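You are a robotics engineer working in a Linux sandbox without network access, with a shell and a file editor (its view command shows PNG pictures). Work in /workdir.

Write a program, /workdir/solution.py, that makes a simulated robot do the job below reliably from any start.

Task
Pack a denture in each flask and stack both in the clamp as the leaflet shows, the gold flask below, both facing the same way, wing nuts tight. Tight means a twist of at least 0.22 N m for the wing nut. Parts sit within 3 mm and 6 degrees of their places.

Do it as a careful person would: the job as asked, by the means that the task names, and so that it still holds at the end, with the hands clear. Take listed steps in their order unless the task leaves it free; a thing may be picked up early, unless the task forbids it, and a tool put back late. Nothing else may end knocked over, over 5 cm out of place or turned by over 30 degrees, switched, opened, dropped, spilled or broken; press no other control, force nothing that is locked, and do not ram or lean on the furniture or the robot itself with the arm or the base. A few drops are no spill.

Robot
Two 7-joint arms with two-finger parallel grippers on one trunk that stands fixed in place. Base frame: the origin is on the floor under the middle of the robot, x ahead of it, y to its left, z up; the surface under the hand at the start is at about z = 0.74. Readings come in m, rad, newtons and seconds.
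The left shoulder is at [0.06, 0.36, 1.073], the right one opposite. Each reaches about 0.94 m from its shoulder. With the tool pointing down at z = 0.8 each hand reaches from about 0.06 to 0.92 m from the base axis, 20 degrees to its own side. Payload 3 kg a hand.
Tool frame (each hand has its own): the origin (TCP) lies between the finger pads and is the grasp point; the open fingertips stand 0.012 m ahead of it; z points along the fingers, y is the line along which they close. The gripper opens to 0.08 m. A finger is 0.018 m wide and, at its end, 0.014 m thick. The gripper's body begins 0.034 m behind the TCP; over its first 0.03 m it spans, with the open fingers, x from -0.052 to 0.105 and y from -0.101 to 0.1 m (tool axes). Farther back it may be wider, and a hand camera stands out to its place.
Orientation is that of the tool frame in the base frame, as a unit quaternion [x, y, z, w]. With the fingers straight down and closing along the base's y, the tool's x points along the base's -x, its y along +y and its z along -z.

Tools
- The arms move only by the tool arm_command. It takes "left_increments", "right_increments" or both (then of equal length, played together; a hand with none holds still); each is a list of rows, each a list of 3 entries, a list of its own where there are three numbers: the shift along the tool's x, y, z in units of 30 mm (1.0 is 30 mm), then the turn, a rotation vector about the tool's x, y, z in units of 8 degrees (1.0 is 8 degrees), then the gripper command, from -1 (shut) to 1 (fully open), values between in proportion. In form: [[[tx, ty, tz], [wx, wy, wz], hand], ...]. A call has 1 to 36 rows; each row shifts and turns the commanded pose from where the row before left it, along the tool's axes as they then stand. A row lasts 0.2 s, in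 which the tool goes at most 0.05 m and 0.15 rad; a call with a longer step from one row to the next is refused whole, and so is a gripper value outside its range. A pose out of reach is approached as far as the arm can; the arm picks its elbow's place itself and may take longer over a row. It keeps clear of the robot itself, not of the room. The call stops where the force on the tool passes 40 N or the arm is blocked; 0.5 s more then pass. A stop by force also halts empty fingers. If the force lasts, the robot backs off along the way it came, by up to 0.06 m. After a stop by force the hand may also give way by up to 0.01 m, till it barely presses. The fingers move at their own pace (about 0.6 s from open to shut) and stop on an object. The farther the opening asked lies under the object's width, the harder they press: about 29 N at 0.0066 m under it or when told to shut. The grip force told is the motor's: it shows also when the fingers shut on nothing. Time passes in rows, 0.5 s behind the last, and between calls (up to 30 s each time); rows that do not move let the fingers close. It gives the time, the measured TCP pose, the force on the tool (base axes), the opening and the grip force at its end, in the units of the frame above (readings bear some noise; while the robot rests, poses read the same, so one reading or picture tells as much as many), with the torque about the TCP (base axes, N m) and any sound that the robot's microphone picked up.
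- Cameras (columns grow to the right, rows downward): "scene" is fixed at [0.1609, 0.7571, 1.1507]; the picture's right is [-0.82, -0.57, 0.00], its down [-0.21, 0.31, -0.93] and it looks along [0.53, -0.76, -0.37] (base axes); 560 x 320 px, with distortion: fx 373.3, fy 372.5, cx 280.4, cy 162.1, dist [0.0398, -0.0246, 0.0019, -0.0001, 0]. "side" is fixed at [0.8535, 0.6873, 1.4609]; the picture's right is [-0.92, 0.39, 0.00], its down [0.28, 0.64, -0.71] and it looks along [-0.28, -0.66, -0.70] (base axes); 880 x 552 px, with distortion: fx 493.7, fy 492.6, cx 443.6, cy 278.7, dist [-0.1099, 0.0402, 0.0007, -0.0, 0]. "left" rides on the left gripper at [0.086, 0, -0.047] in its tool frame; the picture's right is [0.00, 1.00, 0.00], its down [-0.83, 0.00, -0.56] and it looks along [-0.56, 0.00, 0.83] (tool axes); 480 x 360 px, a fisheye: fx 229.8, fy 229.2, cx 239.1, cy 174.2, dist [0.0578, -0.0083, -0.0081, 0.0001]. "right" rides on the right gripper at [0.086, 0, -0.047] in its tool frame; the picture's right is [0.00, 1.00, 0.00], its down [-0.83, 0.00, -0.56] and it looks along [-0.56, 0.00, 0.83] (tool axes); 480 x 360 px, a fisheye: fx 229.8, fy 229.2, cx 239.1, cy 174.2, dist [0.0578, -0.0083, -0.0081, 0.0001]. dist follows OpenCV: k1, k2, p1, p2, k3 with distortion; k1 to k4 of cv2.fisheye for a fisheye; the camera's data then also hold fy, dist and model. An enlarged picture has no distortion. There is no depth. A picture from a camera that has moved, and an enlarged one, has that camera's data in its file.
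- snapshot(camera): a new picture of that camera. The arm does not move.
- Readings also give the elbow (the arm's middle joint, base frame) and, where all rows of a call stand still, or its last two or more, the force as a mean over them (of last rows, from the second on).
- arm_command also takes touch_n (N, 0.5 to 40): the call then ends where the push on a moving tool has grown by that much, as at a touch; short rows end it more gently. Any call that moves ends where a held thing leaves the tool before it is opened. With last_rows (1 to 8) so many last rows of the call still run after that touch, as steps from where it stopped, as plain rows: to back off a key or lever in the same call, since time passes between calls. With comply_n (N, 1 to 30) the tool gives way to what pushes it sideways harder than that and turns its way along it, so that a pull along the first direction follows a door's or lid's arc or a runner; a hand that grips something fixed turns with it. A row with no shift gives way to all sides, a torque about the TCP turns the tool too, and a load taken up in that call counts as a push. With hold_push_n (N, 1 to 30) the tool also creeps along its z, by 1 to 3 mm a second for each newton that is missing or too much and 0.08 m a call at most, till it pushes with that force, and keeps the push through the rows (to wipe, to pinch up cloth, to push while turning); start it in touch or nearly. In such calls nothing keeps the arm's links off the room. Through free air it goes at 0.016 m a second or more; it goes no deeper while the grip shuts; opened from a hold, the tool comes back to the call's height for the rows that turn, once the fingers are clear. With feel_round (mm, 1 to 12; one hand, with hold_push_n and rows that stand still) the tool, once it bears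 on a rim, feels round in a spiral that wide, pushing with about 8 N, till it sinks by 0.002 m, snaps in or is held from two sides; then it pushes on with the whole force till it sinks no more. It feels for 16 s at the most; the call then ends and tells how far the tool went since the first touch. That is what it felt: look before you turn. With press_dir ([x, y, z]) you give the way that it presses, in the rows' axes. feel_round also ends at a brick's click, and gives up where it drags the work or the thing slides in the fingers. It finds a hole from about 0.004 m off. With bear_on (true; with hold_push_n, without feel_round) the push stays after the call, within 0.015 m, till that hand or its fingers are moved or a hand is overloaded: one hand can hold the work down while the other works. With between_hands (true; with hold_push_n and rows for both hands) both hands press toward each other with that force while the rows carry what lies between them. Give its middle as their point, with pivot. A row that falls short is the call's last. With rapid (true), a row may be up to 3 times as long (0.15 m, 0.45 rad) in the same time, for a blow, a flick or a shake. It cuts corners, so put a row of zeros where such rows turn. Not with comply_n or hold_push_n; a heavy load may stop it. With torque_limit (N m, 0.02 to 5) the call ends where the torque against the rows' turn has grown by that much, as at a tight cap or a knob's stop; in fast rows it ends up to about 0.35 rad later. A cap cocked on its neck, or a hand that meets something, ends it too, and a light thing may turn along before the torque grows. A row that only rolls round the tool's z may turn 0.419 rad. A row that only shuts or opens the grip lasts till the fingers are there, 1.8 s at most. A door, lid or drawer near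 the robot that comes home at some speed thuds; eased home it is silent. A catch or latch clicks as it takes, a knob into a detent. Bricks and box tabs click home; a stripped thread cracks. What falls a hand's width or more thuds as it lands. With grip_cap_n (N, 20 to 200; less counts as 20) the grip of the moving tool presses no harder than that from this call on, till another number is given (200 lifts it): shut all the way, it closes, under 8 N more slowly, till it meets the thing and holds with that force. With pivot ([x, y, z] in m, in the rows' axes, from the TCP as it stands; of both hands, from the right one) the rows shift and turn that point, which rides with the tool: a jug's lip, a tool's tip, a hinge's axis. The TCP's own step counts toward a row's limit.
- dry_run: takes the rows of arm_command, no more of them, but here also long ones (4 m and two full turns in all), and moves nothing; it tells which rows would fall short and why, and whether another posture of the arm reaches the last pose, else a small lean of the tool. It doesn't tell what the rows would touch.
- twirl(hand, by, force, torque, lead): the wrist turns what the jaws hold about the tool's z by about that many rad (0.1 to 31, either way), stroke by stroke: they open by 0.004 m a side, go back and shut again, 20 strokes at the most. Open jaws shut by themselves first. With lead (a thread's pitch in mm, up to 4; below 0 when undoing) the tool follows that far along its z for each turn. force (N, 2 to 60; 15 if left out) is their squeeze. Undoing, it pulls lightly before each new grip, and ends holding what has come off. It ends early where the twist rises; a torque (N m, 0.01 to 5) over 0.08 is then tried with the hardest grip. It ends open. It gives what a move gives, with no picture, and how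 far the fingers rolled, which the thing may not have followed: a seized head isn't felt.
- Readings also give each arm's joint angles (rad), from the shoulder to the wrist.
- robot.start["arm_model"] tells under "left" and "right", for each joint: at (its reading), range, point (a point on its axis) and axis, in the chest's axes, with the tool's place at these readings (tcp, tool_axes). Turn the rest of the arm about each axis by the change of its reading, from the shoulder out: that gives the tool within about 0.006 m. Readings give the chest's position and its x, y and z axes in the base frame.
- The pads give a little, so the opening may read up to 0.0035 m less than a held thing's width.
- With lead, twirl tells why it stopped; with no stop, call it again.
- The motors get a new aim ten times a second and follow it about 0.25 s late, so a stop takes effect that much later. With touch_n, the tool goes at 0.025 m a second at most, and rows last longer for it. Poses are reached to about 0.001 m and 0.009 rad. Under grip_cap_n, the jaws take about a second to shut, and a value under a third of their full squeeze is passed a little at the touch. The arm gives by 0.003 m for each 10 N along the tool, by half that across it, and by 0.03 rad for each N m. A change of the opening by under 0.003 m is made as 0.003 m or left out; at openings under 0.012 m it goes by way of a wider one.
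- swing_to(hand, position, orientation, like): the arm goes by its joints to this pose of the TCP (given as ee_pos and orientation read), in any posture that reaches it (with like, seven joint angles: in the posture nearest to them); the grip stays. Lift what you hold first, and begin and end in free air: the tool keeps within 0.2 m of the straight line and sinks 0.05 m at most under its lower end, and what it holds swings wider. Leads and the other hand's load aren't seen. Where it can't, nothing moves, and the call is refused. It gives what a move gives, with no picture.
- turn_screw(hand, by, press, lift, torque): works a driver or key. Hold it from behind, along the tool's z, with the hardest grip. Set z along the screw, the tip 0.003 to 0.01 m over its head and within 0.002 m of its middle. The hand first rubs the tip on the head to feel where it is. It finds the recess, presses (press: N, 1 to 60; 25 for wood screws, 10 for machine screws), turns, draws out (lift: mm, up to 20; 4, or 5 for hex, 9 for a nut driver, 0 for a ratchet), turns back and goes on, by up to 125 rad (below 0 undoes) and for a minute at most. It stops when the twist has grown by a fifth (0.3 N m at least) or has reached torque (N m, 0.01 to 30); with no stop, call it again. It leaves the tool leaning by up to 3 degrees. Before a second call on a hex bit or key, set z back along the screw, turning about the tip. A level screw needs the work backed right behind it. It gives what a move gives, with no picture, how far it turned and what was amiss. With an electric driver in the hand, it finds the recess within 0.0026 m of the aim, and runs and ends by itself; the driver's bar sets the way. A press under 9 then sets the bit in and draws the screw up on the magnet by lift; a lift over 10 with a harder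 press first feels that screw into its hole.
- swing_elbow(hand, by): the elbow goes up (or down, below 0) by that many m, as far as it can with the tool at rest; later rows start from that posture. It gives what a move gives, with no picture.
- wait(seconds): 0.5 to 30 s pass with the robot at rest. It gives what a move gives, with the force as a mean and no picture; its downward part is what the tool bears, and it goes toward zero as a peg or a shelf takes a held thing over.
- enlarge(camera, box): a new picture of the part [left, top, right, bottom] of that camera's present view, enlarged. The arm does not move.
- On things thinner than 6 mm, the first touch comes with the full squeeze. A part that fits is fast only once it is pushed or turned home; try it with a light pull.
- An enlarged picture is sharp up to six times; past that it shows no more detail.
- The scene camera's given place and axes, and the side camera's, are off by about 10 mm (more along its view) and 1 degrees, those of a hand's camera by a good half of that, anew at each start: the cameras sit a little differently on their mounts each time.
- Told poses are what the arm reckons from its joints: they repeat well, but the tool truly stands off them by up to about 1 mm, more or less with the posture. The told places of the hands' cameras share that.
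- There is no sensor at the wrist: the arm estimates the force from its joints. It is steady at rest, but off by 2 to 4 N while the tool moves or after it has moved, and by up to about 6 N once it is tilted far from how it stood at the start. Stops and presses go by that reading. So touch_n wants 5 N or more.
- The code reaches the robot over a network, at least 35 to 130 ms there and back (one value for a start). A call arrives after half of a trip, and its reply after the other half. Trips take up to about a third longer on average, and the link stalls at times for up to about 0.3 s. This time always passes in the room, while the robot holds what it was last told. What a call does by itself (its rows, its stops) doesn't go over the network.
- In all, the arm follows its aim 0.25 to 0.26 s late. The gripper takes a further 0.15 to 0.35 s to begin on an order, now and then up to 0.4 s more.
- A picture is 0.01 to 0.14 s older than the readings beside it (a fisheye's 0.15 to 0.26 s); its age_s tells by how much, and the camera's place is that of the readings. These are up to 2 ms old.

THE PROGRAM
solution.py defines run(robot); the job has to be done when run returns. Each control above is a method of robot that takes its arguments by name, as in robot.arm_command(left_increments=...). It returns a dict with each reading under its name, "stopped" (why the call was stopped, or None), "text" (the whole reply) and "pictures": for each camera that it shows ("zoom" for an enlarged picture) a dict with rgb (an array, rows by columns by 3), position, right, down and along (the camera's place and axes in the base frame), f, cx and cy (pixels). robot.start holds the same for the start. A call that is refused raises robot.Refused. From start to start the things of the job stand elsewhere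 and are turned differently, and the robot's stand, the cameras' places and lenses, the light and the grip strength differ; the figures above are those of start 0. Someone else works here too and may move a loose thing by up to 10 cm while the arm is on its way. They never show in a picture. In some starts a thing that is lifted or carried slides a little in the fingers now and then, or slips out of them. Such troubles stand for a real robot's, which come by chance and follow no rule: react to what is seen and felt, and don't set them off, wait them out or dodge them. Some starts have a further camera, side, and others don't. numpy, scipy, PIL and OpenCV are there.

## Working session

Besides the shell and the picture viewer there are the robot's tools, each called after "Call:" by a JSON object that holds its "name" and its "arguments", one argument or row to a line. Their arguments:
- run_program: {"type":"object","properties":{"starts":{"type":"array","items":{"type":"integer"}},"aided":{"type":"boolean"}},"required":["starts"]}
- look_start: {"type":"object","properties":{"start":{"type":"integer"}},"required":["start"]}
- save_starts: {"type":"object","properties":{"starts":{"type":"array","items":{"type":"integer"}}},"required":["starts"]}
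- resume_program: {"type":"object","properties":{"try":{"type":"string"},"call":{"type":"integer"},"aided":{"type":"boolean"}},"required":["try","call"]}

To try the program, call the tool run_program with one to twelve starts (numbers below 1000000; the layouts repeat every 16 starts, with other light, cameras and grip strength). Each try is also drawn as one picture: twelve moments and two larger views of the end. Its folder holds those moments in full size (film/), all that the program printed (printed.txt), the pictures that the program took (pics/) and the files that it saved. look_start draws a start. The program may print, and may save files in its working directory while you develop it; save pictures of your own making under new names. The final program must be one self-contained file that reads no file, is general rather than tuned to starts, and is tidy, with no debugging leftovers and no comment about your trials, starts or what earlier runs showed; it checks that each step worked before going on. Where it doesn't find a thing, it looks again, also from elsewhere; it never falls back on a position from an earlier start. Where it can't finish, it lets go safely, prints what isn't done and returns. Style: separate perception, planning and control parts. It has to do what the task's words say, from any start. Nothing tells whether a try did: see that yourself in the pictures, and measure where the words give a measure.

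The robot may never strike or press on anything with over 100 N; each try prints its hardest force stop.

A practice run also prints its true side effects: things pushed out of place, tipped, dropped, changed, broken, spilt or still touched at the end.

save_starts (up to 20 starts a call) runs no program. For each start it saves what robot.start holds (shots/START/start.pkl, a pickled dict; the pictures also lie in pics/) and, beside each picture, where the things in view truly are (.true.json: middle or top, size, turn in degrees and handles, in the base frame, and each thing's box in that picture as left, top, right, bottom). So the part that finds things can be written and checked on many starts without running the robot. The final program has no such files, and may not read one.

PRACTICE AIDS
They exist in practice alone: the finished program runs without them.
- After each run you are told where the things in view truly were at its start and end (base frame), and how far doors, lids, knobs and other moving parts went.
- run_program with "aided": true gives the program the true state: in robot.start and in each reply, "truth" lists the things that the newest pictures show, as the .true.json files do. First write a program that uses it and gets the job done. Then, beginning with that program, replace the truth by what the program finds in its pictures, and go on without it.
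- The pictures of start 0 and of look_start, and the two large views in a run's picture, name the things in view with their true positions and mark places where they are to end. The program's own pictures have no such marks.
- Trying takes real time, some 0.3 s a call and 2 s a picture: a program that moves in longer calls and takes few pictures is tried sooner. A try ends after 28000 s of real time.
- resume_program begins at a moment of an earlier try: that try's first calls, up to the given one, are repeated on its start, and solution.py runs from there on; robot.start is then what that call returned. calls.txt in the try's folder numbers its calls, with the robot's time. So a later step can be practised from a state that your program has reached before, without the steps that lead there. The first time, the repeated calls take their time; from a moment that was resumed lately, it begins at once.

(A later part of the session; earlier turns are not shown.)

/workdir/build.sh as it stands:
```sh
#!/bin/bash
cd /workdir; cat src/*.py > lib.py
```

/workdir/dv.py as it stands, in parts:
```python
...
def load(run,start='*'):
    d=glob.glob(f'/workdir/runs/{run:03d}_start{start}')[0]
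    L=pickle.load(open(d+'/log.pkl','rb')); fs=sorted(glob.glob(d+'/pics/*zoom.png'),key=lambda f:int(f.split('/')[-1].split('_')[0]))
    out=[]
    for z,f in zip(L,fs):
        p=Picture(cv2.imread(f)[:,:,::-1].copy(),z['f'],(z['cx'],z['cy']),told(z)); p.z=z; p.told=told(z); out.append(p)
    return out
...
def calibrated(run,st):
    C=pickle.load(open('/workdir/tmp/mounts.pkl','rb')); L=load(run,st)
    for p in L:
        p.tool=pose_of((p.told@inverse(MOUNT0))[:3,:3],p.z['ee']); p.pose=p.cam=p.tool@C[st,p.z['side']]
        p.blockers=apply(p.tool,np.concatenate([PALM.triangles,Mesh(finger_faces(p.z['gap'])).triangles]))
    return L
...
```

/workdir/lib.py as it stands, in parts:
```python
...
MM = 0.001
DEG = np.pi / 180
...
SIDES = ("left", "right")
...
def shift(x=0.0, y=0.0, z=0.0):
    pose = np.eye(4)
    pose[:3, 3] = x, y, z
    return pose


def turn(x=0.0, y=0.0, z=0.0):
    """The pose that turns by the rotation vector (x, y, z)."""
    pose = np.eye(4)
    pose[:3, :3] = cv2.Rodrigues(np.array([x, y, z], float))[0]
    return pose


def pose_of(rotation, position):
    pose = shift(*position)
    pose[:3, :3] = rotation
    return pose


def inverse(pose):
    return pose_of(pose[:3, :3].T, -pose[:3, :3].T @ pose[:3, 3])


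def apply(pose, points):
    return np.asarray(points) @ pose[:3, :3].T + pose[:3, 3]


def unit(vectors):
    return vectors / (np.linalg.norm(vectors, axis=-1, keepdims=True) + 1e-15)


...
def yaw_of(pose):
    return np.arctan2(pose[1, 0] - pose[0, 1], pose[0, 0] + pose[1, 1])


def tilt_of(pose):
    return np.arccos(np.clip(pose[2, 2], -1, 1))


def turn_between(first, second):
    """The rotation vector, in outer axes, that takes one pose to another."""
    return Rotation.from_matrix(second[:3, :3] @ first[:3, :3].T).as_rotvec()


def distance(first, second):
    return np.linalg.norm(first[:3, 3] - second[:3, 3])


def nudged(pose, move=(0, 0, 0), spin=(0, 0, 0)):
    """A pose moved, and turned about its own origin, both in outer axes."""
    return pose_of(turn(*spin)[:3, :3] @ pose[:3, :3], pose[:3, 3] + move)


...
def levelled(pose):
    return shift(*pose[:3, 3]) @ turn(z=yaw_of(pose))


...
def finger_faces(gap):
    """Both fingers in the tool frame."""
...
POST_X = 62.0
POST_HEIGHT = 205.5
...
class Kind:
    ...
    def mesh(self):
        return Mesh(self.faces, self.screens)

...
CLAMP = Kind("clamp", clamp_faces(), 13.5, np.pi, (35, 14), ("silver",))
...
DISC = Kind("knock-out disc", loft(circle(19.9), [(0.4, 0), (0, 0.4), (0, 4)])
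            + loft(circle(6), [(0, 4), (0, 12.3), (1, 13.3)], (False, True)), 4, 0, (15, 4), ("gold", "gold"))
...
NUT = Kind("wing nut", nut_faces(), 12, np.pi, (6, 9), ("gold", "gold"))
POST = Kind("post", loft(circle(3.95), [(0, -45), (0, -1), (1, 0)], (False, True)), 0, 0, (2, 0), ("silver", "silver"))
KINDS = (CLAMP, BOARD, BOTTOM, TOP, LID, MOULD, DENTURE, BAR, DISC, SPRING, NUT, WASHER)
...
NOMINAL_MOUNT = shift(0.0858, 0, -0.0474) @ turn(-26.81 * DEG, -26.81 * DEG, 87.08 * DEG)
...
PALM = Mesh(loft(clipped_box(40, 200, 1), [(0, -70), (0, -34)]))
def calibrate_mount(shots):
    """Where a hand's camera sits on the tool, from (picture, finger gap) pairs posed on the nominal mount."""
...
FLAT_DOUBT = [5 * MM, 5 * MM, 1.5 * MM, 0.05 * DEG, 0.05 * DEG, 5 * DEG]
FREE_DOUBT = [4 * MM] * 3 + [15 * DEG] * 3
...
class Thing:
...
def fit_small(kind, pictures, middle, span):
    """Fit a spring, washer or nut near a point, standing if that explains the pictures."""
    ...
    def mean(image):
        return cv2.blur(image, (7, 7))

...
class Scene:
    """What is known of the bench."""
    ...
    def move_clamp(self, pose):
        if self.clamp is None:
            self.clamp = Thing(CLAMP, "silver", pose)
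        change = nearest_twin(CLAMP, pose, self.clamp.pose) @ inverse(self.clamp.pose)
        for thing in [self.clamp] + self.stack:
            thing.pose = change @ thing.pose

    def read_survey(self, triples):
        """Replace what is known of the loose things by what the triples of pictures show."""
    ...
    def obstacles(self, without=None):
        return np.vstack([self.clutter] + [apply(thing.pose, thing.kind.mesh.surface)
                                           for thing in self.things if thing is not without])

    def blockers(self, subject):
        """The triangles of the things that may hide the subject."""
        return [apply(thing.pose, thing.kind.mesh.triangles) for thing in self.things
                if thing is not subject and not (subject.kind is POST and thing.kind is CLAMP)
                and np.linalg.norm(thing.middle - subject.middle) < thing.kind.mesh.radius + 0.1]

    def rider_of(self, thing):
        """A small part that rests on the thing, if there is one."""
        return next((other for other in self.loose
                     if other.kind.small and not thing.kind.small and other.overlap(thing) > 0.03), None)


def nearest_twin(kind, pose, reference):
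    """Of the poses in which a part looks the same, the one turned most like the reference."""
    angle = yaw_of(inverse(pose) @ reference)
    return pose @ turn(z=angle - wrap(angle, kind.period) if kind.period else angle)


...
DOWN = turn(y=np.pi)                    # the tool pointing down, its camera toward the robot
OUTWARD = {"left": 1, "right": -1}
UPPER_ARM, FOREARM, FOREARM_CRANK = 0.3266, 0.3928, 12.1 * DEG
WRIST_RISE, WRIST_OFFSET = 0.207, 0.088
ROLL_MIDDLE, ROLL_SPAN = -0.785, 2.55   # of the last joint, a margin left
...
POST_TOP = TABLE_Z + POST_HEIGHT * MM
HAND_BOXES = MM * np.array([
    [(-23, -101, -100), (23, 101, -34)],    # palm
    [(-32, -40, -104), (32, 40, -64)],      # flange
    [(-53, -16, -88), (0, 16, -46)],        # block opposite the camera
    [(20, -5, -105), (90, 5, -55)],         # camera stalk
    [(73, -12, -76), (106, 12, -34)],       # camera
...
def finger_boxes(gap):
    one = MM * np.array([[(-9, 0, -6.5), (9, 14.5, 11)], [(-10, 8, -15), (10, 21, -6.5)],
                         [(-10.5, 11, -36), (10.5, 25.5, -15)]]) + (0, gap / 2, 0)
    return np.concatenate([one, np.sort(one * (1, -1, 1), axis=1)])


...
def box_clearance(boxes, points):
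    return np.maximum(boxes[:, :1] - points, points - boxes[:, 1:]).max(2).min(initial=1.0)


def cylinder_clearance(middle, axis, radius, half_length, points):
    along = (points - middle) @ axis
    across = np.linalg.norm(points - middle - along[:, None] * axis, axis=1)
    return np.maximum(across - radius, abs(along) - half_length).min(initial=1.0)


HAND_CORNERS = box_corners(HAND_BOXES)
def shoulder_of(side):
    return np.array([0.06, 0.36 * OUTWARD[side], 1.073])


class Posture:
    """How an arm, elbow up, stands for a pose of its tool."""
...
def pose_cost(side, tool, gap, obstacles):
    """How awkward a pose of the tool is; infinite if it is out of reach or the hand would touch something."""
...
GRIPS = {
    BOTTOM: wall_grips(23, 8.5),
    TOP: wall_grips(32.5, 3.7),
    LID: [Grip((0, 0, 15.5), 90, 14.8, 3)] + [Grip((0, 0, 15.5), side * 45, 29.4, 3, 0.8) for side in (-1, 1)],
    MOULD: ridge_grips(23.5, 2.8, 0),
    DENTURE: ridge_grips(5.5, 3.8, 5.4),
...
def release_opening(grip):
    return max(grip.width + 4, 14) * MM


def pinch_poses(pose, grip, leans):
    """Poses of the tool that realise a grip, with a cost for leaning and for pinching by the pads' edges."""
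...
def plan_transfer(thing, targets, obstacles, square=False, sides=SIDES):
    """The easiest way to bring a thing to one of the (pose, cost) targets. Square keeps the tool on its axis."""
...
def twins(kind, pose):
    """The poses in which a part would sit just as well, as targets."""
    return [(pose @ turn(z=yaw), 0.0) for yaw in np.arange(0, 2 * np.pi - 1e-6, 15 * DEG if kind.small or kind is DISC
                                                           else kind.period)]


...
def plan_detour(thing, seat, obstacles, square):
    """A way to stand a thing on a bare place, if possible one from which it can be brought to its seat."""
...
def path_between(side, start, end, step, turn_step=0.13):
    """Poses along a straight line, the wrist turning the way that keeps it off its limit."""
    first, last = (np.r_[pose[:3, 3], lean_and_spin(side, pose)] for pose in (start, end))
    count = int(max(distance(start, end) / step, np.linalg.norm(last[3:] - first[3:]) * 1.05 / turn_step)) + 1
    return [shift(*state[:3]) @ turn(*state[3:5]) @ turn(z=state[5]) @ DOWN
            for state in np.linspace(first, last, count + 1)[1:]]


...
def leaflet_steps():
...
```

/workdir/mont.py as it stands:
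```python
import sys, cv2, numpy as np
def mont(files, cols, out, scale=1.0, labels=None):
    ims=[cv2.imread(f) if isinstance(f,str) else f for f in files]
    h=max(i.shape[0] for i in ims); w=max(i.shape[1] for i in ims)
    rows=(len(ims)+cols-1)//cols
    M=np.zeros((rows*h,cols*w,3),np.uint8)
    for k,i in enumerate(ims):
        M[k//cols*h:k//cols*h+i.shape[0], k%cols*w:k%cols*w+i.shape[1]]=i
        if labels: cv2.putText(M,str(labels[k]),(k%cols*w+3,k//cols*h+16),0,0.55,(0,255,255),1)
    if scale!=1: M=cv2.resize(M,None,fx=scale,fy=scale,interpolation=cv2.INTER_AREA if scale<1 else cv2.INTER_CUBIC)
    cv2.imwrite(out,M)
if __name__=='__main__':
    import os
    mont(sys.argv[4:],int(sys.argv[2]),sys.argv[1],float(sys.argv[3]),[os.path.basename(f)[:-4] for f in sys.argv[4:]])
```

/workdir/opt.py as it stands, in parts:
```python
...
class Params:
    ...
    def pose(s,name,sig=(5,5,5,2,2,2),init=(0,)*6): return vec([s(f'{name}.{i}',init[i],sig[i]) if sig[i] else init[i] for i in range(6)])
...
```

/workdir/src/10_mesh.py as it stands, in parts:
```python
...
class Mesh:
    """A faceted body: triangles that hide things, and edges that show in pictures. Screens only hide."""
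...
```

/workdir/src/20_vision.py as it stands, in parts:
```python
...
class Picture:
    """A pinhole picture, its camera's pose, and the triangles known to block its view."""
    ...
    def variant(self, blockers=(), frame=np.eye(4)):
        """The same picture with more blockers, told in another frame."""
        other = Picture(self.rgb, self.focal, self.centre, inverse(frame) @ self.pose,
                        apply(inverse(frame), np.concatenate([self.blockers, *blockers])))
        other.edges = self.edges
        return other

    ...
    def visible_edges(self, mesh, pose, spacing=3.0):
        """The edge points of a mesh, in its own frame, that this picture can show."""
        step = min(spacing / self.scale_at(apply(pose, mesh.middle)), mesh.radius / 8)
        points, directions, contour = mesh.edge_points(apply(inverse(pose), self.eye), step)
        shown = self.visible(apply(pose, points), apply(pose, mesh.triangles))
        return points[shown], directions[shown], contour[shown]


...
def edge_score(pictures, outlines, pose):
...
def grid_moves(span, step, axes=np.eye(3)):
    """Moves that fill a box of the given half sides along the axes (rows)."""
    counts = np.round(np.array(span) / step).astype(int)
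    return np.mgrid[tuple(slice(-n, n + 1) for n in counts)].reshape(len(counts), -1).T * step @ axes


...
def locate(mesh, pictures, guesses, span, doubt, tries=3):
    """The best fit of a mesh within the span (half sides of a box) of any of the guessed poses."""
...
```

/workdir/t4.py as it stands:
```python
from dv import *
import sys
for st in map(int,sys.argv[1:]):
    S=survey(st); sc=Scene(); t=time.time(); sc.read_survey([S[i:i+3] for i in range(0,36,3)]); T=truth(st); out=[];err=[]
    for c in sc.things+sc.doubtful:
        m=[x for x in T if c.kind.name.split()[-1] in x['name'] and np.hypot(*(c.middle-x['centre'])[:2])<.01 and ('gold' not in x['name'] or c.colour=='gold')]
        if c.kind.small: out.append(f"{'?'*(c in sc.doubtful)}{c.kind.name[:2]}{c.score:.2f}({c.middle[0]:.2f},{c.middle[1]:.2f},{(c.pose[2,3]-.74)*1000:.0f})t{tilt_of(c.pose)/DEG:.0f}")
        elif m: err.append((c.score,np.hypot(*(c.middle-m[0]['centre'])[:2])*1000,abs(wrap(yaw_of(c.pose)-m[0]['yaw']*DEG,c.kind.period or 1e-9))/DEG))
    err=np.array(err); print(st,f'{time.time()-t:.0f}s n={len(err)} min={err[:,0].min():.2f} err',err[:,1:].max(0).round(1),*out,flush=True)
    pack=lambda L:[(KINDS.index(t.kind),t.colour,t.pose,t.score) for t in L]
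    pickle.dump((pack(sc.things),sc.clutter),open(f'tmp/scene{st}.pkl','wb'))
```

```bash
cd /workdir
cat > src/40_arm.py <<'E'
# =============================================================================
# Control
# =============================================================================

class Mishap(Exception):
    """Something turned out other than planned; the job looks again and retries."""


@dataclass
class Load:
    """What a hand holds, and its pose in the tool frame."""
    thing: Thing
    grip: Grip
    pose: np.ndarray


class Arm:
    def __init__(self, robot, side):
        self.robot, self.side = robot, side
        self.reply = robot.start
        self.lens = robot.snapshot(camera=side)["pictures"][side]
        self.mount = NOMINAL_MOUNT
        self.opening = self.gap
        self.load = None

    def reading(self, name):
        return np.array(self.reply[f"{self.side}_{name}"])

    @property
    def gap(self):
        return float(self.reading("finger_gap"))

    @property
    def tool(self):
        return pose_of(Rotation.from_quat(self.reading("orientation")).as_matrix(), self.reading("ee_pos"))

    def send(self, steps, **guards):
        """Play steps given in the tool frame. Returns whether a guard or an obstacle ended them early."""
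        jaws = float(np.clip(self.opening / 0.04 - 1, -1, 1))
        rows = [[(step[:3, 3] / 0.03).tolist(), (turn_between(np.eye(4), step) / (8 * DEG)).tolist(), jaws]
                for step in steps]
        for first in range(0, len(rows), 36):
            self.reply = self.robot.arm_command(**{f"{self.side}_increments": rows[first:first + 36]}, **guards)
            if self.load:
                self.load.thing.pose = self.tool @ self.load.pose
                if "left the tool" in (self.reply["stopped"] or "") or self.gap < 0.3 * self.load.grip.width * MM:
                    lost, self.load = self.load.thing, None
                    raise Mishap(f"the {lost.kind.name} slipped out of the fingers")
            if self.reply["stopped"]:
                return True
        return False

    def move(self, *waypoints, step=0.045, **guards):
        """Go through the waypoints. Without guards, being stopped is a mishap."""
        poses = [self.tool]
        for waypoint in waypoints:
            poses += path_between(self.side, poses[-1], waypoint, step)
        stopped = self.send([inverse(here) @ there for here, there in zip(poses, poses[1:])], **guards)
        if stopped and not guards:
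            raise Mishap(f"the {self.side} arm was stopped: {self.reply['stopped']}")
        return stopped

    def settle(self, goal, tolerance=0.4 * MM):
        """Go to a pose in free air, correcting what the joints' friction leaves over."""
        for _ in range(4):
            self.move(goal, step=0.025)
            if np.linalg.norm((self.tool - goal)[:2, 3]) < tolerance and distance(self.tool, goal) < 1.5 * MM:
                return
        if distance(self.tool, goal) > 3 * MM:
            raise Mishap(f"the {self.side} arm can't reach its goal")

    def clear_height(self, tool):
        """The height at which a tool of this attitude, and its load, pass over the posts."""
        points = HAND_CORNERS
        if self.load:
            points = np.vstack([points, apply(self.load.pose, self.load.thing.kind.mesh.corners)])
        return max(POST_TOP + 0.025 - (points @ tool[2, :3]).min(), POST_TOP + 0.055)

    def travel(self, goal):
        """Go up, over everything, and down to the goal."""
        height = max(self.clear_height(pose) for pose in [self.tool] + path_between(self.side, self.tool, goal, 1.0))
        above = [nudged(pose, (0, 0, height - pose[2, 3])) for pose in (self.tool, goal) if pose[2, 3] < height - 0.004]
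        self.move(*above, goal)

    def park(self):
        goal = shift(0.36, 0.39 * OUTWARD[self.side], 1.06) @ DOWN
        if distance(self.tool, goal) > 0.02:
            self.travel(goal)

    def open_to(self, opening):
        self.opening, self.load = opening, None
        self.send([np.eye(4)])

    def enlarge(self, middle, half):
        """A picture of a square part of the hand camera's view."""
        height, width = self.lens["rgb"].shape[:2]
        middle = np.clip(middle, half, (width - half, height - half))
        shot = self.robot.enlarge(camera=self.side, box=[*(middle - half).tolist(), *(middle + half).tolist()])
        shot = shot["pictures"]["zoom"]
        axes = Rotation.from_matrix(np.stack([shot["right"], shot["down"], shot["along"]], 1)).as_matrix()
        tool = pose_of(axes @ NOMINAL_MOUNT[:3, :3].T, self.reading("ee_pos"))
        hand = np.concatenate([PALM.triangles, Mesh(finger_faces(self.gap - 1.5 * MM)).triangles * (1.05, 1.03, 1.1)])
        return Picture(shot["rgb"], shot["f"], (shot["cx"], shot["cy"]), tool @ self.mount, apply(tool, hand))

    def look(self, points, margin):
        """A picture that frames the points with a margin round them."""
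        points = (points[:, None] + grid_moves([margin] * 3, margin) * 0.8).reshape(-1, 3)
        local = apply(inverse(self.tool @ self.mount), points)
        angles = np.minimum(np.arctan2(np.hypot(local[:, 0], local[:, 1]), local[:, 2]), 1.2)
        angles *= np.polyval([*self.lens["dist"][::-1], 1], angles ** 2)
        pixels = unit(local[:, :2]) * angles[:, None] * self.lens["f"] + (self.lens["cx"], self.lens["cy"])
        low, high = np.clip([pixels.min(0), pixels.max(0)], (70, 10), (410, 315))
        return self.enlarge((low + high) / 2, np.clip((high - low).max() / 2, 40, 115))

    def look_at(self, thing, margin=8 * MM):
        return self.look(apply(thing.pose, thing.kind.mesh.corners), margin)

    def calibrate(self):
        """Find where the hand's camera really sits by looking at the fingers."""
        for lean in (50, 35, 20):
            self.move(shift(0.36, 0.22 * OUTWARD[self.side], 1.06) @ turn(y=lean * DEG) @ DOWN)
            shots = []
            for opening in (0.02, 0.08):
                self.open_to(opening)
                self.open_to(opening)
                for finger in (-1, 1):
                    picture = self.enlarge((self.lens["cx"] + finger * 2350 * (opening / 2 + 0.01), 280), 65)
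                    shots.append((Picture(picture.rgb, picture.focal, picture.centre, NOMINAL_MOUNT), self.gap))
            fit = calibrate_mount(shots)
            if fit.score > 0.7:
                self.mount = fit.pose
                return
        raise Mishap(f"the {self.side} camera doesn't show the fingers")

    def survey(self, offset):
        """Triples of pictures that cover this arm's half of the bench."""
        self.opening = 0.08
        triples = []
        for x, y, lean, row in ((0.42, 0.115, 18, 110), (0.58, 0.115, 14, 110), (0.69, 0.115, 0, 125),
                                (0.72, 0.34, 2, 120), (0.58, 0.34, 14, 110), (0.42, 0.34, 18, 110)):
            triples.append([])
            for back, aside in ((0, 0), (0, 0.04), (0.04, 0)):
                eye = shift(x - back - offset, (y + aside - offset) * OUTWARD[self.side], 1.09)
                self.travel(eye @ turn(y=lean * DEG) @ DOWN @ shift(*-NOMINAL_MOUNT[:3, 3]))
                triples[-1].append(self.enlarge((240, row), 100))
        return triples

    def check_load(self):
        """Measure how the load sits in the fingers."""
        kind, believed = self.load.thing.kind, self.load.pose
        doubt = [3 * MM, 0.5 * MM, 3 * MM, 3 * DEG, 6 * DEG, 3 * DEG]
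        for margin, sags in ((6 * MM, (0,)), (16 * MM, range(-40, 41, 8))):
            picture = self.look_at(self.load.thing, margin + 2 * MM)
            picture = picture.variant(frame=picture.pose @ inverse(self.mount))
            fit = locate(kind.mesh, [picture], [turn(y=sag * DEG) @ believed for sag in sags],
                         (margin, 3 * MM, margin), doubt)
            if fit.score > 0.55:
                break
        if fit.score < 0.35:
            raise Mishap(f"the {kind.name} can't be made out in the fingers")
        self.load.pose = nearest_twin(kind, fit.pose, believed)
        self.load.thing.pose = self.tool @ self.load.pose


E
cat > src/50_job.py <<'E'
def raised(pose, height):
    return nudged(pose, (0, 0, height))


class Worker:
    """Finds, takes and sets down parts with both arms."""

    def __init__(self, robot):
        self.arms = {side: Arm(robot, side) for side in SIDES}
        self.scene = Scene()
        self.surveys = 0

    def call_arm(self, side):
        """An arm with the bench to itself."""
        for other in self.arms.values():
            if other.side != side:
                other.park()
        return self.arms[side]

    def survey(self):
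        offset = 0.015 * (self.surveys % 3)
        self.surveys += 1
        self.scene.read_survey([triple for side in SIDES for triple in self.call_arm(side).survey(offset)])

    def unblocked(self, pictures, thing):
        return [picture.variant(self.scene.blockers(thing)) for picture in pictures]

    def track(self, thing, pictures, span, floor=0.45):
        """Update a thing's pose from pictures, of which the last one has to confirm it."""
        pictures = self.unblocked(pictures, thing)
        doubt = FREE_DOUBT if tilt_of(thing.pose) > 4 * DEG else FLAT_DOUBT
        yaws = (0, -6, 6) if span > 8 * MM and thing.kind.period else (0,)
        fit = locate(thing.kind.mesh, pictures, [thing.pose @ turn(z=yaw * DEG) for yaw in yaws],
                     (span, span, 2 * MM * (len(pictures) > 1)), doubt, tries=1)
        if edge_score(pictures[-1:], [pictures[-1].visible_edges(thing.kind.mesh, fit.pose)], fit.pose) < floor:
            raise Mishap(f"the {thing.kind.name} isn't where it was")
        thing.pose = fit.pose

    def inspect(self, thing):
        """Whether enlarged pictures from two sides confirm a small part; they also settle how it lies."""
        arm = self.call_arm("left" if thing.middle[1] > 0 else "right")
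        arm.opening = 0.08
        x, y, _ = thing.middle - shoulder_of(arm.side)
        pictures = []
        for aside in (-0.05, 0.05):
            arm.travel(shift(*shoulder_of(arm.side)[:2], 1.01) @ turn(z=np.arctan2(y, x))
                       @ shift(min(np.hypot(x, y) + 0.02, 0.74), aside) @ DOWN)
            pictures.append(arm.look(thing.middle[None], 0.04))
        fit = fit_small(thing.kind, self.unblocked(pictures, thing), thing.middle, [8 * MM] * 3)
        thing.pose = fit.pose
        return fit.score > 0.55

    def pick(self, thing, transfer):
        """Take a thing, looking at it on the way down, and lift it clear of its neighbours."""
        grasp, arm = transfer.grasp, self.call_arm(transfer.grasp.side)
        on_thing = inverse(thing.pose) @ grasp.tool
        way_up = unit((0, 0, 1) - grasp.tool[2, 1] * grasp.tool[:3, 1])
        arm.opening = grasp.opening
        arm.travel(raised(grasp.tool, 0.1))
        pictures = [arm.look_at(thing, 15 * MM)]
        self.track(thing, pictures, 12 * MM)
        arm.move(nudged(thing.pose @ on_thing, 0.03 * way_up), step=0.03)
        self.track(thing, pictures + [arm.look_at(thing)], 3 * MM)
        goal = thing.pose @ on_thing
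        arm.settle(nudged(goal, 0.022 * way_up), 0.8 * MM)
        arm.move(goal, step=0.004, touch_n=9)
        if distance(arm.tool, goal) > 2.5 * MM:
            raise Mishap(f"something is in the way of the {thing.kind.name}")
        arm.open_to(0)
        if not -4.5 < arm.gap / MM - grasp.grip.width < 5:
            raise Mishap(f"the fingers missed the {thing.kind.name}")
        arm.load = Load(thing, grasp.grip, inverse(arm.tool) @ thing.pose)
        arm.move(nudged(goal, 0.02 * way_up), step=0.005)
        arm.move(raised(arm.tool, 0.04), step=0.015)
        arm.check_load()
        return arm

    def lower(self, arm, target, force):
        """Lower the load onto its target. Returns how far above it the load came to rest."""
        goal = target @ inverse(arm.load.pose)
        arm.move(raised(goal, -1.2 * MM), step=0.0025, touch_n=force)
        return arm.load.thing.pose[2, 3] - target[2, 3]

    def let_go(self, arm):
        arm.open_to(release_opening(arm.load.grip))
        arm.move(raised(arm.tool, 0.03), step=0.01)

    def put_down(self, arm, target):
        """Stand the load on the table."""
        thing = arm.load.thing
        arm.travel(raised(target @ inverse(arm.load.pose), 0.05))
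        arm.check_load()
        arm.settle(raised(target @ inverse(arm.load.pose), 0.008), 2 * MM)
        self.lower(arm, target, 8)
        self.let_go(arm)
        thing.pose = target
        arm.move(raised(arm.tool, 0.05))
        self.track(thing, [arm.look_at(thing, 15 * MM)], 12 * MM)

    def set_aside(self, thing, seat=None):
        """Stand a thing upright on a bare place, to take it again from there."""
        transfer = plan_detour(thing, seat, self.scene.obstacles(thing), thing.kind is NUT)
        if transfer is None:
            raise Mishap(f"no way to take the {thing.kind.name}")
        self.put_down(self.pick(thing, transfer), transfer.target)


# =============================================================================
# The job
# =============================================================================

class Job(Worker):
    ATTEMPTS = 6

    def __init__(self, robot):
        super().__init__(robot)
        self.steps = leaflet_steps()

    def post(self, index):
        return Thing(POST, "silver", self.scene.clamp.pose @ shift((2 * index - 1) * POST_X * MM, 0, POST_HEIGHT * MM))

    def support_of(self, step):
        return self.scene.stack[-step.support] if step.support else self.scene.clamp

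    def seat_of(self, step, posts=None):
        seat = levelled(self.support_of(step).pose) @ shift(z=step.rise * MM)
        if step.posts:
            tips = np.array([post.pose[:3, 3] for post in posts or map(self.post, step.posts)])
            x, y, _ = tips[-1] - tips[0]
            seat = shift(*tips.mean(0)[:2], seat[2, 3]) @ turn(z=np.arctan2(y, x))
        return seat

    def find(self, step):
        """A loose part for this step; small ones are confirmed from near by."""
        while True:
            fitting = [thing for thing in self.scene.loose + self.scene.doubtful
                       if thing.kind is step.kind and thing.colour == step.colour]
            if not fitting or self.scene.clamp is None:
                raise Mishap(f"no {step.kind.name if self.scene.clamp else CLAMP.name} in sight")
            thing = fitting[0]
            if not thing.kind.small:
                return thing
            (self.scene.loose if thing in self.scene.loose else self.scene.doubtful).remove(thing)
            if self.inspect(thing):
                self.scene.loose.append(thing)
                return thing

    def fetch(self, step):
        """Take a part so that it can go to its seat. Returns the arm, and the turn of the seat that suits it."""
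        thing, seat = self.find(step), self.seat_of(step)
        rider = self.scene.rider_of(thing)
        if rider and self.inspect(rider):
            self.set_aside(rider)
        targets = twins(thing.kind if self.scene.stack else CLAMP, seat)
        for _ in range(3):
            transfer = plan_transfer(thing, targets, self.scene.obstacles(thing), thing.kind is NUT)
            if transfer:
                return self.pick(thing, transfer), inverse(seat) @ transfer.target
            self.set_aside(thing, seat)
        raise Mishap(f"no way to bring the {thing.kind.name} to its seat")

    def aim_at_stack(self, arm, step, twist):
        """Hold a flask's part just over its seat, and return that seat as measured."""
        support = self.support_of(step)

        def hover(height):
            return raised(self.seat_of(step) @ twist @ inverse(arm.load.pose), height)

        arm.travel(hover(arm.clear_height(hover(0)) - hover(0)[2, 3]))
        arm.check_load()
        self.find_clamp(arm)
        arm.move(hover(arm.tool[2, 3] - hover(0)[2, 3]), hover((step.entry + 55) * MM), step=0.03)
        pictures = [arm.look_at(support)]
        self.track(support, pictures, 5 * MM, 0.35)
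        arm.move(hover((step.entry + 10) * MM), step=0.02)
        arm.check_load()
        self.track(support, [arm.look_at(support)] + pictures, 2 * MM, 0.25)
        arm.settle(hover((step.entry + 3) * MM))
        return self.seat_of(step) @ twist

    def find_clamp(self, arm):
        clamp = self.scene.clamp
        before = clamp.pose
        self.track(clamp, [arm.look(apply(before, CLAMP.mesh.corners * (1, 1, 0.1)), 10 * MM)], 10 * MM, 0.35)
        after, clamp.pose = clamp.pose, before
        if distance(before, after) > 3 * MM or abs(yaw_of(inverse(before) @ after)) > 1.5 * DEG:
            self.scene.move_clamp(after)

    def aim_at_posts(self, arm, step, twist):
        """Hold a part just over the tips of its posts, and return its seat as measured."""
        posts = [self.post(index) for index in step.posts]

        def hover(height, aside=0.0):
            seat = self.seat_of(step, posts) @ twist
            return raised(seat, posts[0].pose[2, 3] + height - seat[2, 3]) @ inverse(arm.load.pose) @ shift(y=aside)

        pictures = []
        for aside in (-0.045, 0.045):
            (arm.move if pictures else arm.travel)(hover(0.03, aside))
            pictures.append([arm.look_at(post) for post in posts])
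        for post, pair in zip(posts, zip(*pictures)):
            self.track(post, pair, 6 * MM, 0.3)
        arm.move(hover(0.01), step=0.025)
        arm.check_load()
        arm.settle(hover(0.003))
        return self.seat_of(step, posts) @ twist

    def confirm_seated(self, arm, thing, seat):
        """Look at a part that was let go on the stack."""
        thing.pose = seat
        pictures = [arm.look_at(thing)]
        arm.move(raised(arm.tool, 0.06))
        pictures = self.unblocked(pictures + [arm.look_at(thing)], thing)
        fit = locate(thing.kind.mesh, pictures, [seat], [5 * MM] * 3, [2 * MM] * 3 + [3 * DEG] * 3)
        if fit.score < 0.4 or distance(fit.pose, seat) > 2.5 * MM or tilt_of(fit.pose) > 3.5 * DEG:
            raise Mishap(f"the {thing.kind.name} isn't seated")
        thing.pose = shift(*fit.pose[:2, 3], seat[2, 3]) @ turn(z=yaw_of(fit.pose))

    def fit_part(self, step):
        arm, twist = self.fetch(step)
        thing = arm.load.thing
        aim = self.aim_at_posts if step.posts else self.aim_at_stack
        seat = aim(arm, step, twist)
        if self.lower(arm, seat, 12) > 2 * MM:
            raise Mishap(f"the {thing.kind.name} won't go home")
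        self.let_go(arm)
        self.confirm_seated(arm, thing, seat)
        self.scene.loose.remove(thing)
        self.scene.stack.append(thing)

    def work(self):
        for side in SIDES:
            self.call_arm(side).calibrate()
        self.survey()
        for step in self.steps:
            self.fit_part(step)


def run(robot):
    Job(robot).work()
E
./build.sh; cat >> dv.py <<'E'
def scene(st):
    T,cl=pickle.load(open(f'/workdir/tmp/scene{st}.pkl','rb')); sc=Scene(); T=[Thing(KINDS[k],c,p,s) for k,c,p,s in T]; sc.clamp=T[0]; sc.loose=T[1:]; sc.clutter=cl; return sc
E
cat > t5.py <<'E'
from dv import *
import sys
if len(sys.argv)==1:
    for p in calibrated(10,13)[::4]+calibrated(6,0)[::6]+calibrated(7,0)[-8:]:
        P=Posture(p.z['side'],p.tool); q=p.z['q']; print(p.z['side'],round(P.roll+ROLL_MIDDLE,2),q[6],'|',round(P.stretch,3),round(np.sqrt(UPPER_ARM**2+FOREARM**2+2*UPPER_ARM*FOREARM*np.cos(q[3]-.467)),3),end='; ')
for st in map(int,sys.argv[1:]):
    J=Job.__new__(Job); sc=J.scene=scene(st); out=[]; t=time.time()
    d=lambda tr:f"{tr.grasp.side[0]}{tr.cost:.0f}/{np.arccos(-tr.grasp.tool[2,2].clip(-1))/DEG:.0f}" if tr else 'NONE'
    for step in leaflet_steps():
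        th=next(x for x in sc.loose if x.kind is step.kind and x.colour==step.colour); seat=J.seat_of(step); s=th.kind.name.split()[-1][:3]+':'
        r=sc.rider_of(th)
        if r:
            tr=plan_detour(r,None,sc.obstacles(r),False); s+='R'+d(tr)+' '
            if tr: r.pose=tr.target
        tg=twins(th.kind if sc.stack else CLAMP,seat)
        tr=plan_transfer(th,tg,sc.obstacles(th),th.kind is NUT)
        if not tr:
            tr=plan_detour(th,seat,sc.obstacles(th),th.kind is NUT); s+='D'+d(tr)+'>'
            if tr: th.pose=tr.target; tr=plan_transfer(th,tg,sc.obstacles(th),th.kind is NUT)
        if not tr or tr.cost>5.5 or s[-1]!=':': out.append(s+d(tr))
        th.pose=tr.target if tr else seat; sc.loose.remove(th); sc.stack.append(th)
    print(st,f'{time.time()-t:.0f}s',*out,flush=True)
E
export OMP_NUM_THREADS=1 OPENBLAS_NUM_THREADS=1; python t5.py; python t5.py 8 9 10 11 12 13 14 15 > tmp/o1 2>&1 & python t5.py 0 1 2 3 4 5 6 7; wait; cat tmp/o1
```

```text
left 0.26 0.257 | 0.449 0.449; left -0.13 -0.026 | 0.361 0.359; left 1.05 0.969 | 0.556 0.556; left 0.56 0.443 | 0.58 0.58; left 0.56 0.443 | 0.58 0.58; left 0.61 0.559 | 0.719 0.719; left 0.2 0.106 | 0.69 0.691; left -1.28 -1.326 | 0.551 0.552; left 0.14 -0.012 | 0.69 0.691; left 0.26 0.267 | 0.383 0.383; right -1.19 -1.089 | 0.353 0.346; right -1.19 -1.089 | 0.353 0.346; right -1.19 -1.089 | 0.353 0.346; left 0.34 0.262 | 0.357 0.357; left -1.08 -1.037 | 0.617 0.618; left 0.03 -0.037 | 0.616 0.617; right -1.28 -1.265 | 0.456 0.457; right -0.93 -0.829 | 0.651 0.654; right -1.55 -1.452 | 0.526 0.524; right -0.39 -0.325 | 0.71 0.711; right 0.93 0.976 | 0.56 0.56; right 1.63 1.655 | 0.564 0.564; right 1.03 1.063 | 0.614 0.613; right 1.01 1.025 | 0.488 0.488; 0 119s bot:Dl1/12>r2/0 dis:Dl2/12>NONE mou:Dl2/12>r3/0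 mou:Dr2/12>l2/0 den:DNONE>NONE bar:DNONE>NONE nut:Dr4/0>r1/0
Still running in the background as job /tmp/bash_jobs.1000/9ee2c96d523c (pid 2981).Traceback (most recent call last):
  File "/workdir/t5.py", line 10, in <module>
    th=next(x for x in sc.loose if x.kind is step.kind and x.colour==step.colour); seat=J.seat_of(step); s=th.kind.name.split()[-1][:3]+':'
StopIteration
```

```bash
cd /workdir && kill -- -$(cat /tmp/bash_jobs.1000/9ee2c96d523c/pid); cat tmp/o1; cat > t6.py <<'E'
from dv import *
import cProfile
print([(t.kind.name,t.colour,round(t.score,2)) for t in scene(1).things])
sc=scene(0); print(len(sc.clutter),len(sc.obstacles()),{k.name:len(k.mesh.surface) for k in KINDS})
J=Job.__new__(Job); J.scene=sc
def why(side,tool,gap,ob):
    P=Posture(side,tool); p=apply(inverse(tool),ob); w=np.array([0,0,-WRIST_RISE]); ax=np.array([0,0,1.])
    return P.reachable,(np.array([box_clearance(finger_boxes(gap),p)]+[box_clearance(b[None],p) for b in HAND_BOXES]+[cylinder_clearance(w,ax,.046,.11,p),cylinder_clearance(w-P.link*.044,ax,.065,.053,p),cylinder_clearance(w-P.link*.088,np.cross(ax,P.link),.055,.13,p)])*1000).round().astype(int)
for step in leaflet_steps()[:4]:
    th=next(x for x in sc.loose if x.kind is step.kind and x.colour==step.colour); seat=J.seat_of(step); ob=sc.obstacles(th)
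    for g in GRIPS[th.kind][:5:1+(th.kind is DISC)][:3]:
        for tool,c in list(pinch_poses(seat,g,(0,)))[::2]: print(th.kind.name,g.direction,*why('left',tool,release_opening(g),ob))
    th.pose=seat; sc.loose.remove(th); sc.stack.append(th)
E
python t6.py
```

```text
8 49s bot:Dl2/12>NONE dis:r11/50 mou:Dr2/12>r2/0 den:Dl3/24>NONE dis:Rl5/10 l2/0 den:Dr8/12>r1/0 bar:Dl12/50>l6/12 nut:Dl6/36>l1/0
9 119s bot:Dl1/12>l1/0 dis:Dl1/0>NONE mou:Dl2/12>l2/0 mou:Dr2/12>l2/0 den:Dl2/12>l1/0 bar:DNONE>NONE nut:Dr4/12>l1/0
10 37s bot:Dl1/12>r1/0 dis:Dr1/12>l13/50 mou:Dr3/12>l2/0 mou:Dl2/12>l2/0 den:Dr3/12>l2/0 bar:Dl3/24>l3/0 nut:Dl3/24>l2/0 nut:Dl4/24>l2/0
11 101s bot:Dl1/12>l6/12 dis:Dr1/0>NONE mou:Dr2/12>l2/0 bar:DNONE>NONE nut:Dr3/12>r1/0 nut:Dl4/12>l3/0
12 142s bot:Dl1/12>r2/0 dis:Dl2/12>NONE mou:Dl2/12>r3/0 mou:Dr2/12>l2/0 den:Dl3/12>r2/0 bar:DNONE>NONE spr:l7/50 was:Dr2/0>l2/12 nut:Dl3/0>l2/0
13 97s dis:Dl2/12>NONE mou:Dr2/12>r2/0 den:DNONE>NONE dis:Dr2/12>r1/0 mou:Dl2/12>r2/0 bar:DNONE>NONE spr:DNONE>NONE spr:DNONE>NONE was:DNONE>NONE nut:DNONE>NONE
[('clamp', 'silver', 0.0), ('peg board', 'any', np.float64(0.84)), ('flask bottom', 'gold', np.float64(0.92)), ('flask bottom', 'silver', np.float64(0.9)), ('flask top', 'gold', np.float64(0.9)), ('flask top', 'silver', np.float64(0.86)), ('flask lid', 'gold', np.float64(0.89)), ('flask lid', 'silver', np.float64(0.84)), ('plaster mould', 'gold', np.float64(0.97)), ('plaster mould', 'gold', np.float64(0.91)), ('denture', 'red', np.float64(0.87)), ('denture', 'red', np.float64(0.87)), ('pressure bar', 'blue', np.float64(0.96)), ('knock-out disc', 'gold', np.float64(0.95)), ('spring', 'red', np.float64(0.88)), ('spring', 'red', np.float64(0.84)), ('wing nut', 'gold', np.float64(0.78)), ('wing nut', 'gold', np.float64(0.77)),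 ('washer', 'silver', np.float64(0.91)), ('washer', 'silver', np.float64(0.75))]
13835 47844 {'clamp': 5817, 'peg board': 3430, 'flask bottom': 2266, 'flask top': 3006, 'flask lid': 1970, 'plaster mould': 1979, 'denture': 994, 'pressure bar': 2070, 'knock-out disc': 383, 'spring': 320, 'wing nut': 252, 'washer': 176}
flask bottom 90 False [10 35 26 19 29 22 32 23 21 47]
flask bottom 90 True [10 35 26 18 30 23 32 23 21 47]
flask bottom 90 False [ 10  35  26  19  30  23  32  23 -11  -6]
flask bottom 90 True [ 10  35  26  19  30  23  32  23 -11  -6]
flask bottom 68.7 True [ 9 26 17 43  8 16 23  6 -8 -8]
flask bottom 68.7 True [ 9 26 17 -2 54 43 23  6 -8 -8]
knock-out disc 0 True [  2 -23  18  38  47  33 -20  12  -9  18]
knock-out disc 0 True [  2 -23  18  38  47  33 -20  12  -9  18]
knock-out disc 30 True [ 2  4 10 34 45 26  1 12 -9 18]
knock-out disc 30 True [ 2  4 10 34 45 31  1 12 -9 18]
knock-out disc 60 True [ 2 26 18 11 22 17 24 12 -9 18]
knock-out disc 60 True [ 2 26 18 11 22 17 24 12 -9 18]
plaster mould 90 False [ 1 35 26  5 -4  7 32 12  8 32]
plaster mould 90 True [ 1 35 26  5 -4  7 32 12  8 32]
plaster mould 50.7 True [ 1 20 11 14 35 28 17  8  8 34]
plaster mould 50.7 True [ 1 20 11 24 25 23 17  8  8 34]
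plaster mould -50.7 True [ 1 20 11 15 35 28 17  8  8 32]
plaster mould -50.7 False [ 1 20 11 24 26 23 17  8  8 32]
denture 90 False [ 2 35 26  5 -4  7 32 12  9 32]
denture 90 True [ 2 35 26  5 -4  7 32 12  9 32]
denture 50.7 True [ 2 20 11 14 35 28 17  8  9 35]
denture 50.7 True [ 2 20 11 24 25 23 17  8  9 35]
denture -50.7 True [ 2 20 11 15 35 28 17  8  9 32]
denture -50.7 False [ 2 20 11 24 26 23 17  8  9 32]
```

```bash
cd /workdir && python - <<'E'
s=open('t6.py').read()
s=s[:s.index('for step in')].replace("print([(t.kind.name,t.colour,round(t.score,2)) for t in scene(1).things])\n","").replace("; print(len(sc.clutter),len(sc.obstacles()),{k.name:len(k.mesh.surface) for k in KINDS})","")
s+='''for k in (BOTTOM,MOULD,DENTURE,BAR,NUT):
    th=[x for x in sc.loose if x.kind is k][-1]; ob=sc.obstacles(th); side='left' if th.pose[1,3]>0 else 'right'
    for g in GRIPS[k][:2]:
        for tool,c in list(pinch_poses(th.pose,g,(0,)))[::2]: print(k.name,g.direction,round(tool[2,3],4),round(c,1),pose_cost(side,tool,(g.width+11)*MM,ob),*why(side,tool,(g.width+11)*MM,ob))
'''
open('t6.py','w').write(s)
E
python t6.py; grep -n "thing.kind is NUT\|th.kind is NUT" t5.py | head -3
```

```text
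flask bottom 90 0.7666 0.4 inf False [ 23  -1  60  58  67  46  12  57  81 135]
flask bottom 90 0.7666 0.4 inf True [ 23  -1  60  58  54  34  12  57  81 135]
flask bottom 90 0.7666 0.4 inf False [ 95  46  89  68 125 118  89 100 153 152]
flask bottom 90 0.7666 0.4 inf False [ 95  46  89 114  54  34  89 100 153 152]
plaster mould 90 0.7738 1.1 inf False [ 76  64  64  70  55  38  98  97 154 163]
plaster mould 90 0.7738 1.1 inf False [ 76  64  64  53  73  57  98  97 154 163]
plaster mould 50.7 0.7738 1.1 inf False [ 58  58  88  97  55  34  98  97 154 162]
plaster mould 50.7 0.7738 1.1 inf False [ 58  58  88  71 108 101  98  97 154 162]
denture 90 0.7526 0.8 inf False [ -7 -11  37  32  43  25  22  49  83  34]
denture 90 0.7526 0.8 inf True [ -7 -11  37  32  44  26  22  49  83  34]
denture 50.7 0.7526 0.8 inf False [-1 -3 28 23 21  8 25 46 82 37]
denture 50.7 0.7526 0.8 inf True [-1 -3 28 28 32 12 25 46 82 37]
pressure bar 90 0.7547 0.7 inf False [  3   5  47  46  55  38   5  51 -11 -36]
pressure bar 90 0.7547 0.7 inf True [  3   5  47  46  34  13   5  51 -11 -36]
wing nut 90 0.7541 0.7 inf False [ 7 -7 36 41 33 13 22 49 84 22]
wing nut 90 0.7541 0.7 inf False [ 7 -7 36 24 36 15 22 49 84 22]
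wing nut 0 0.7628 0.4 inf False [ 3 21 42 25 42 33 52 55 89 24]
wing nut 0 0.7628 0.4 inf False [ 3 21 42 33 12 -6 52 55 89 24]
16:        tr=plan_transfer(th,tg,sc.obstacles(th),th.kind is NUT)
18:            tr=plan_detour(th,seat,sc.obstacles(th),th.kind is NUT); s+='D'+d(tr)+'>'
19:            if tr: th.pose=tr.target; tr=plan_transfer(th,tg,sc.obstacles(th),th.kind is NUT)
```

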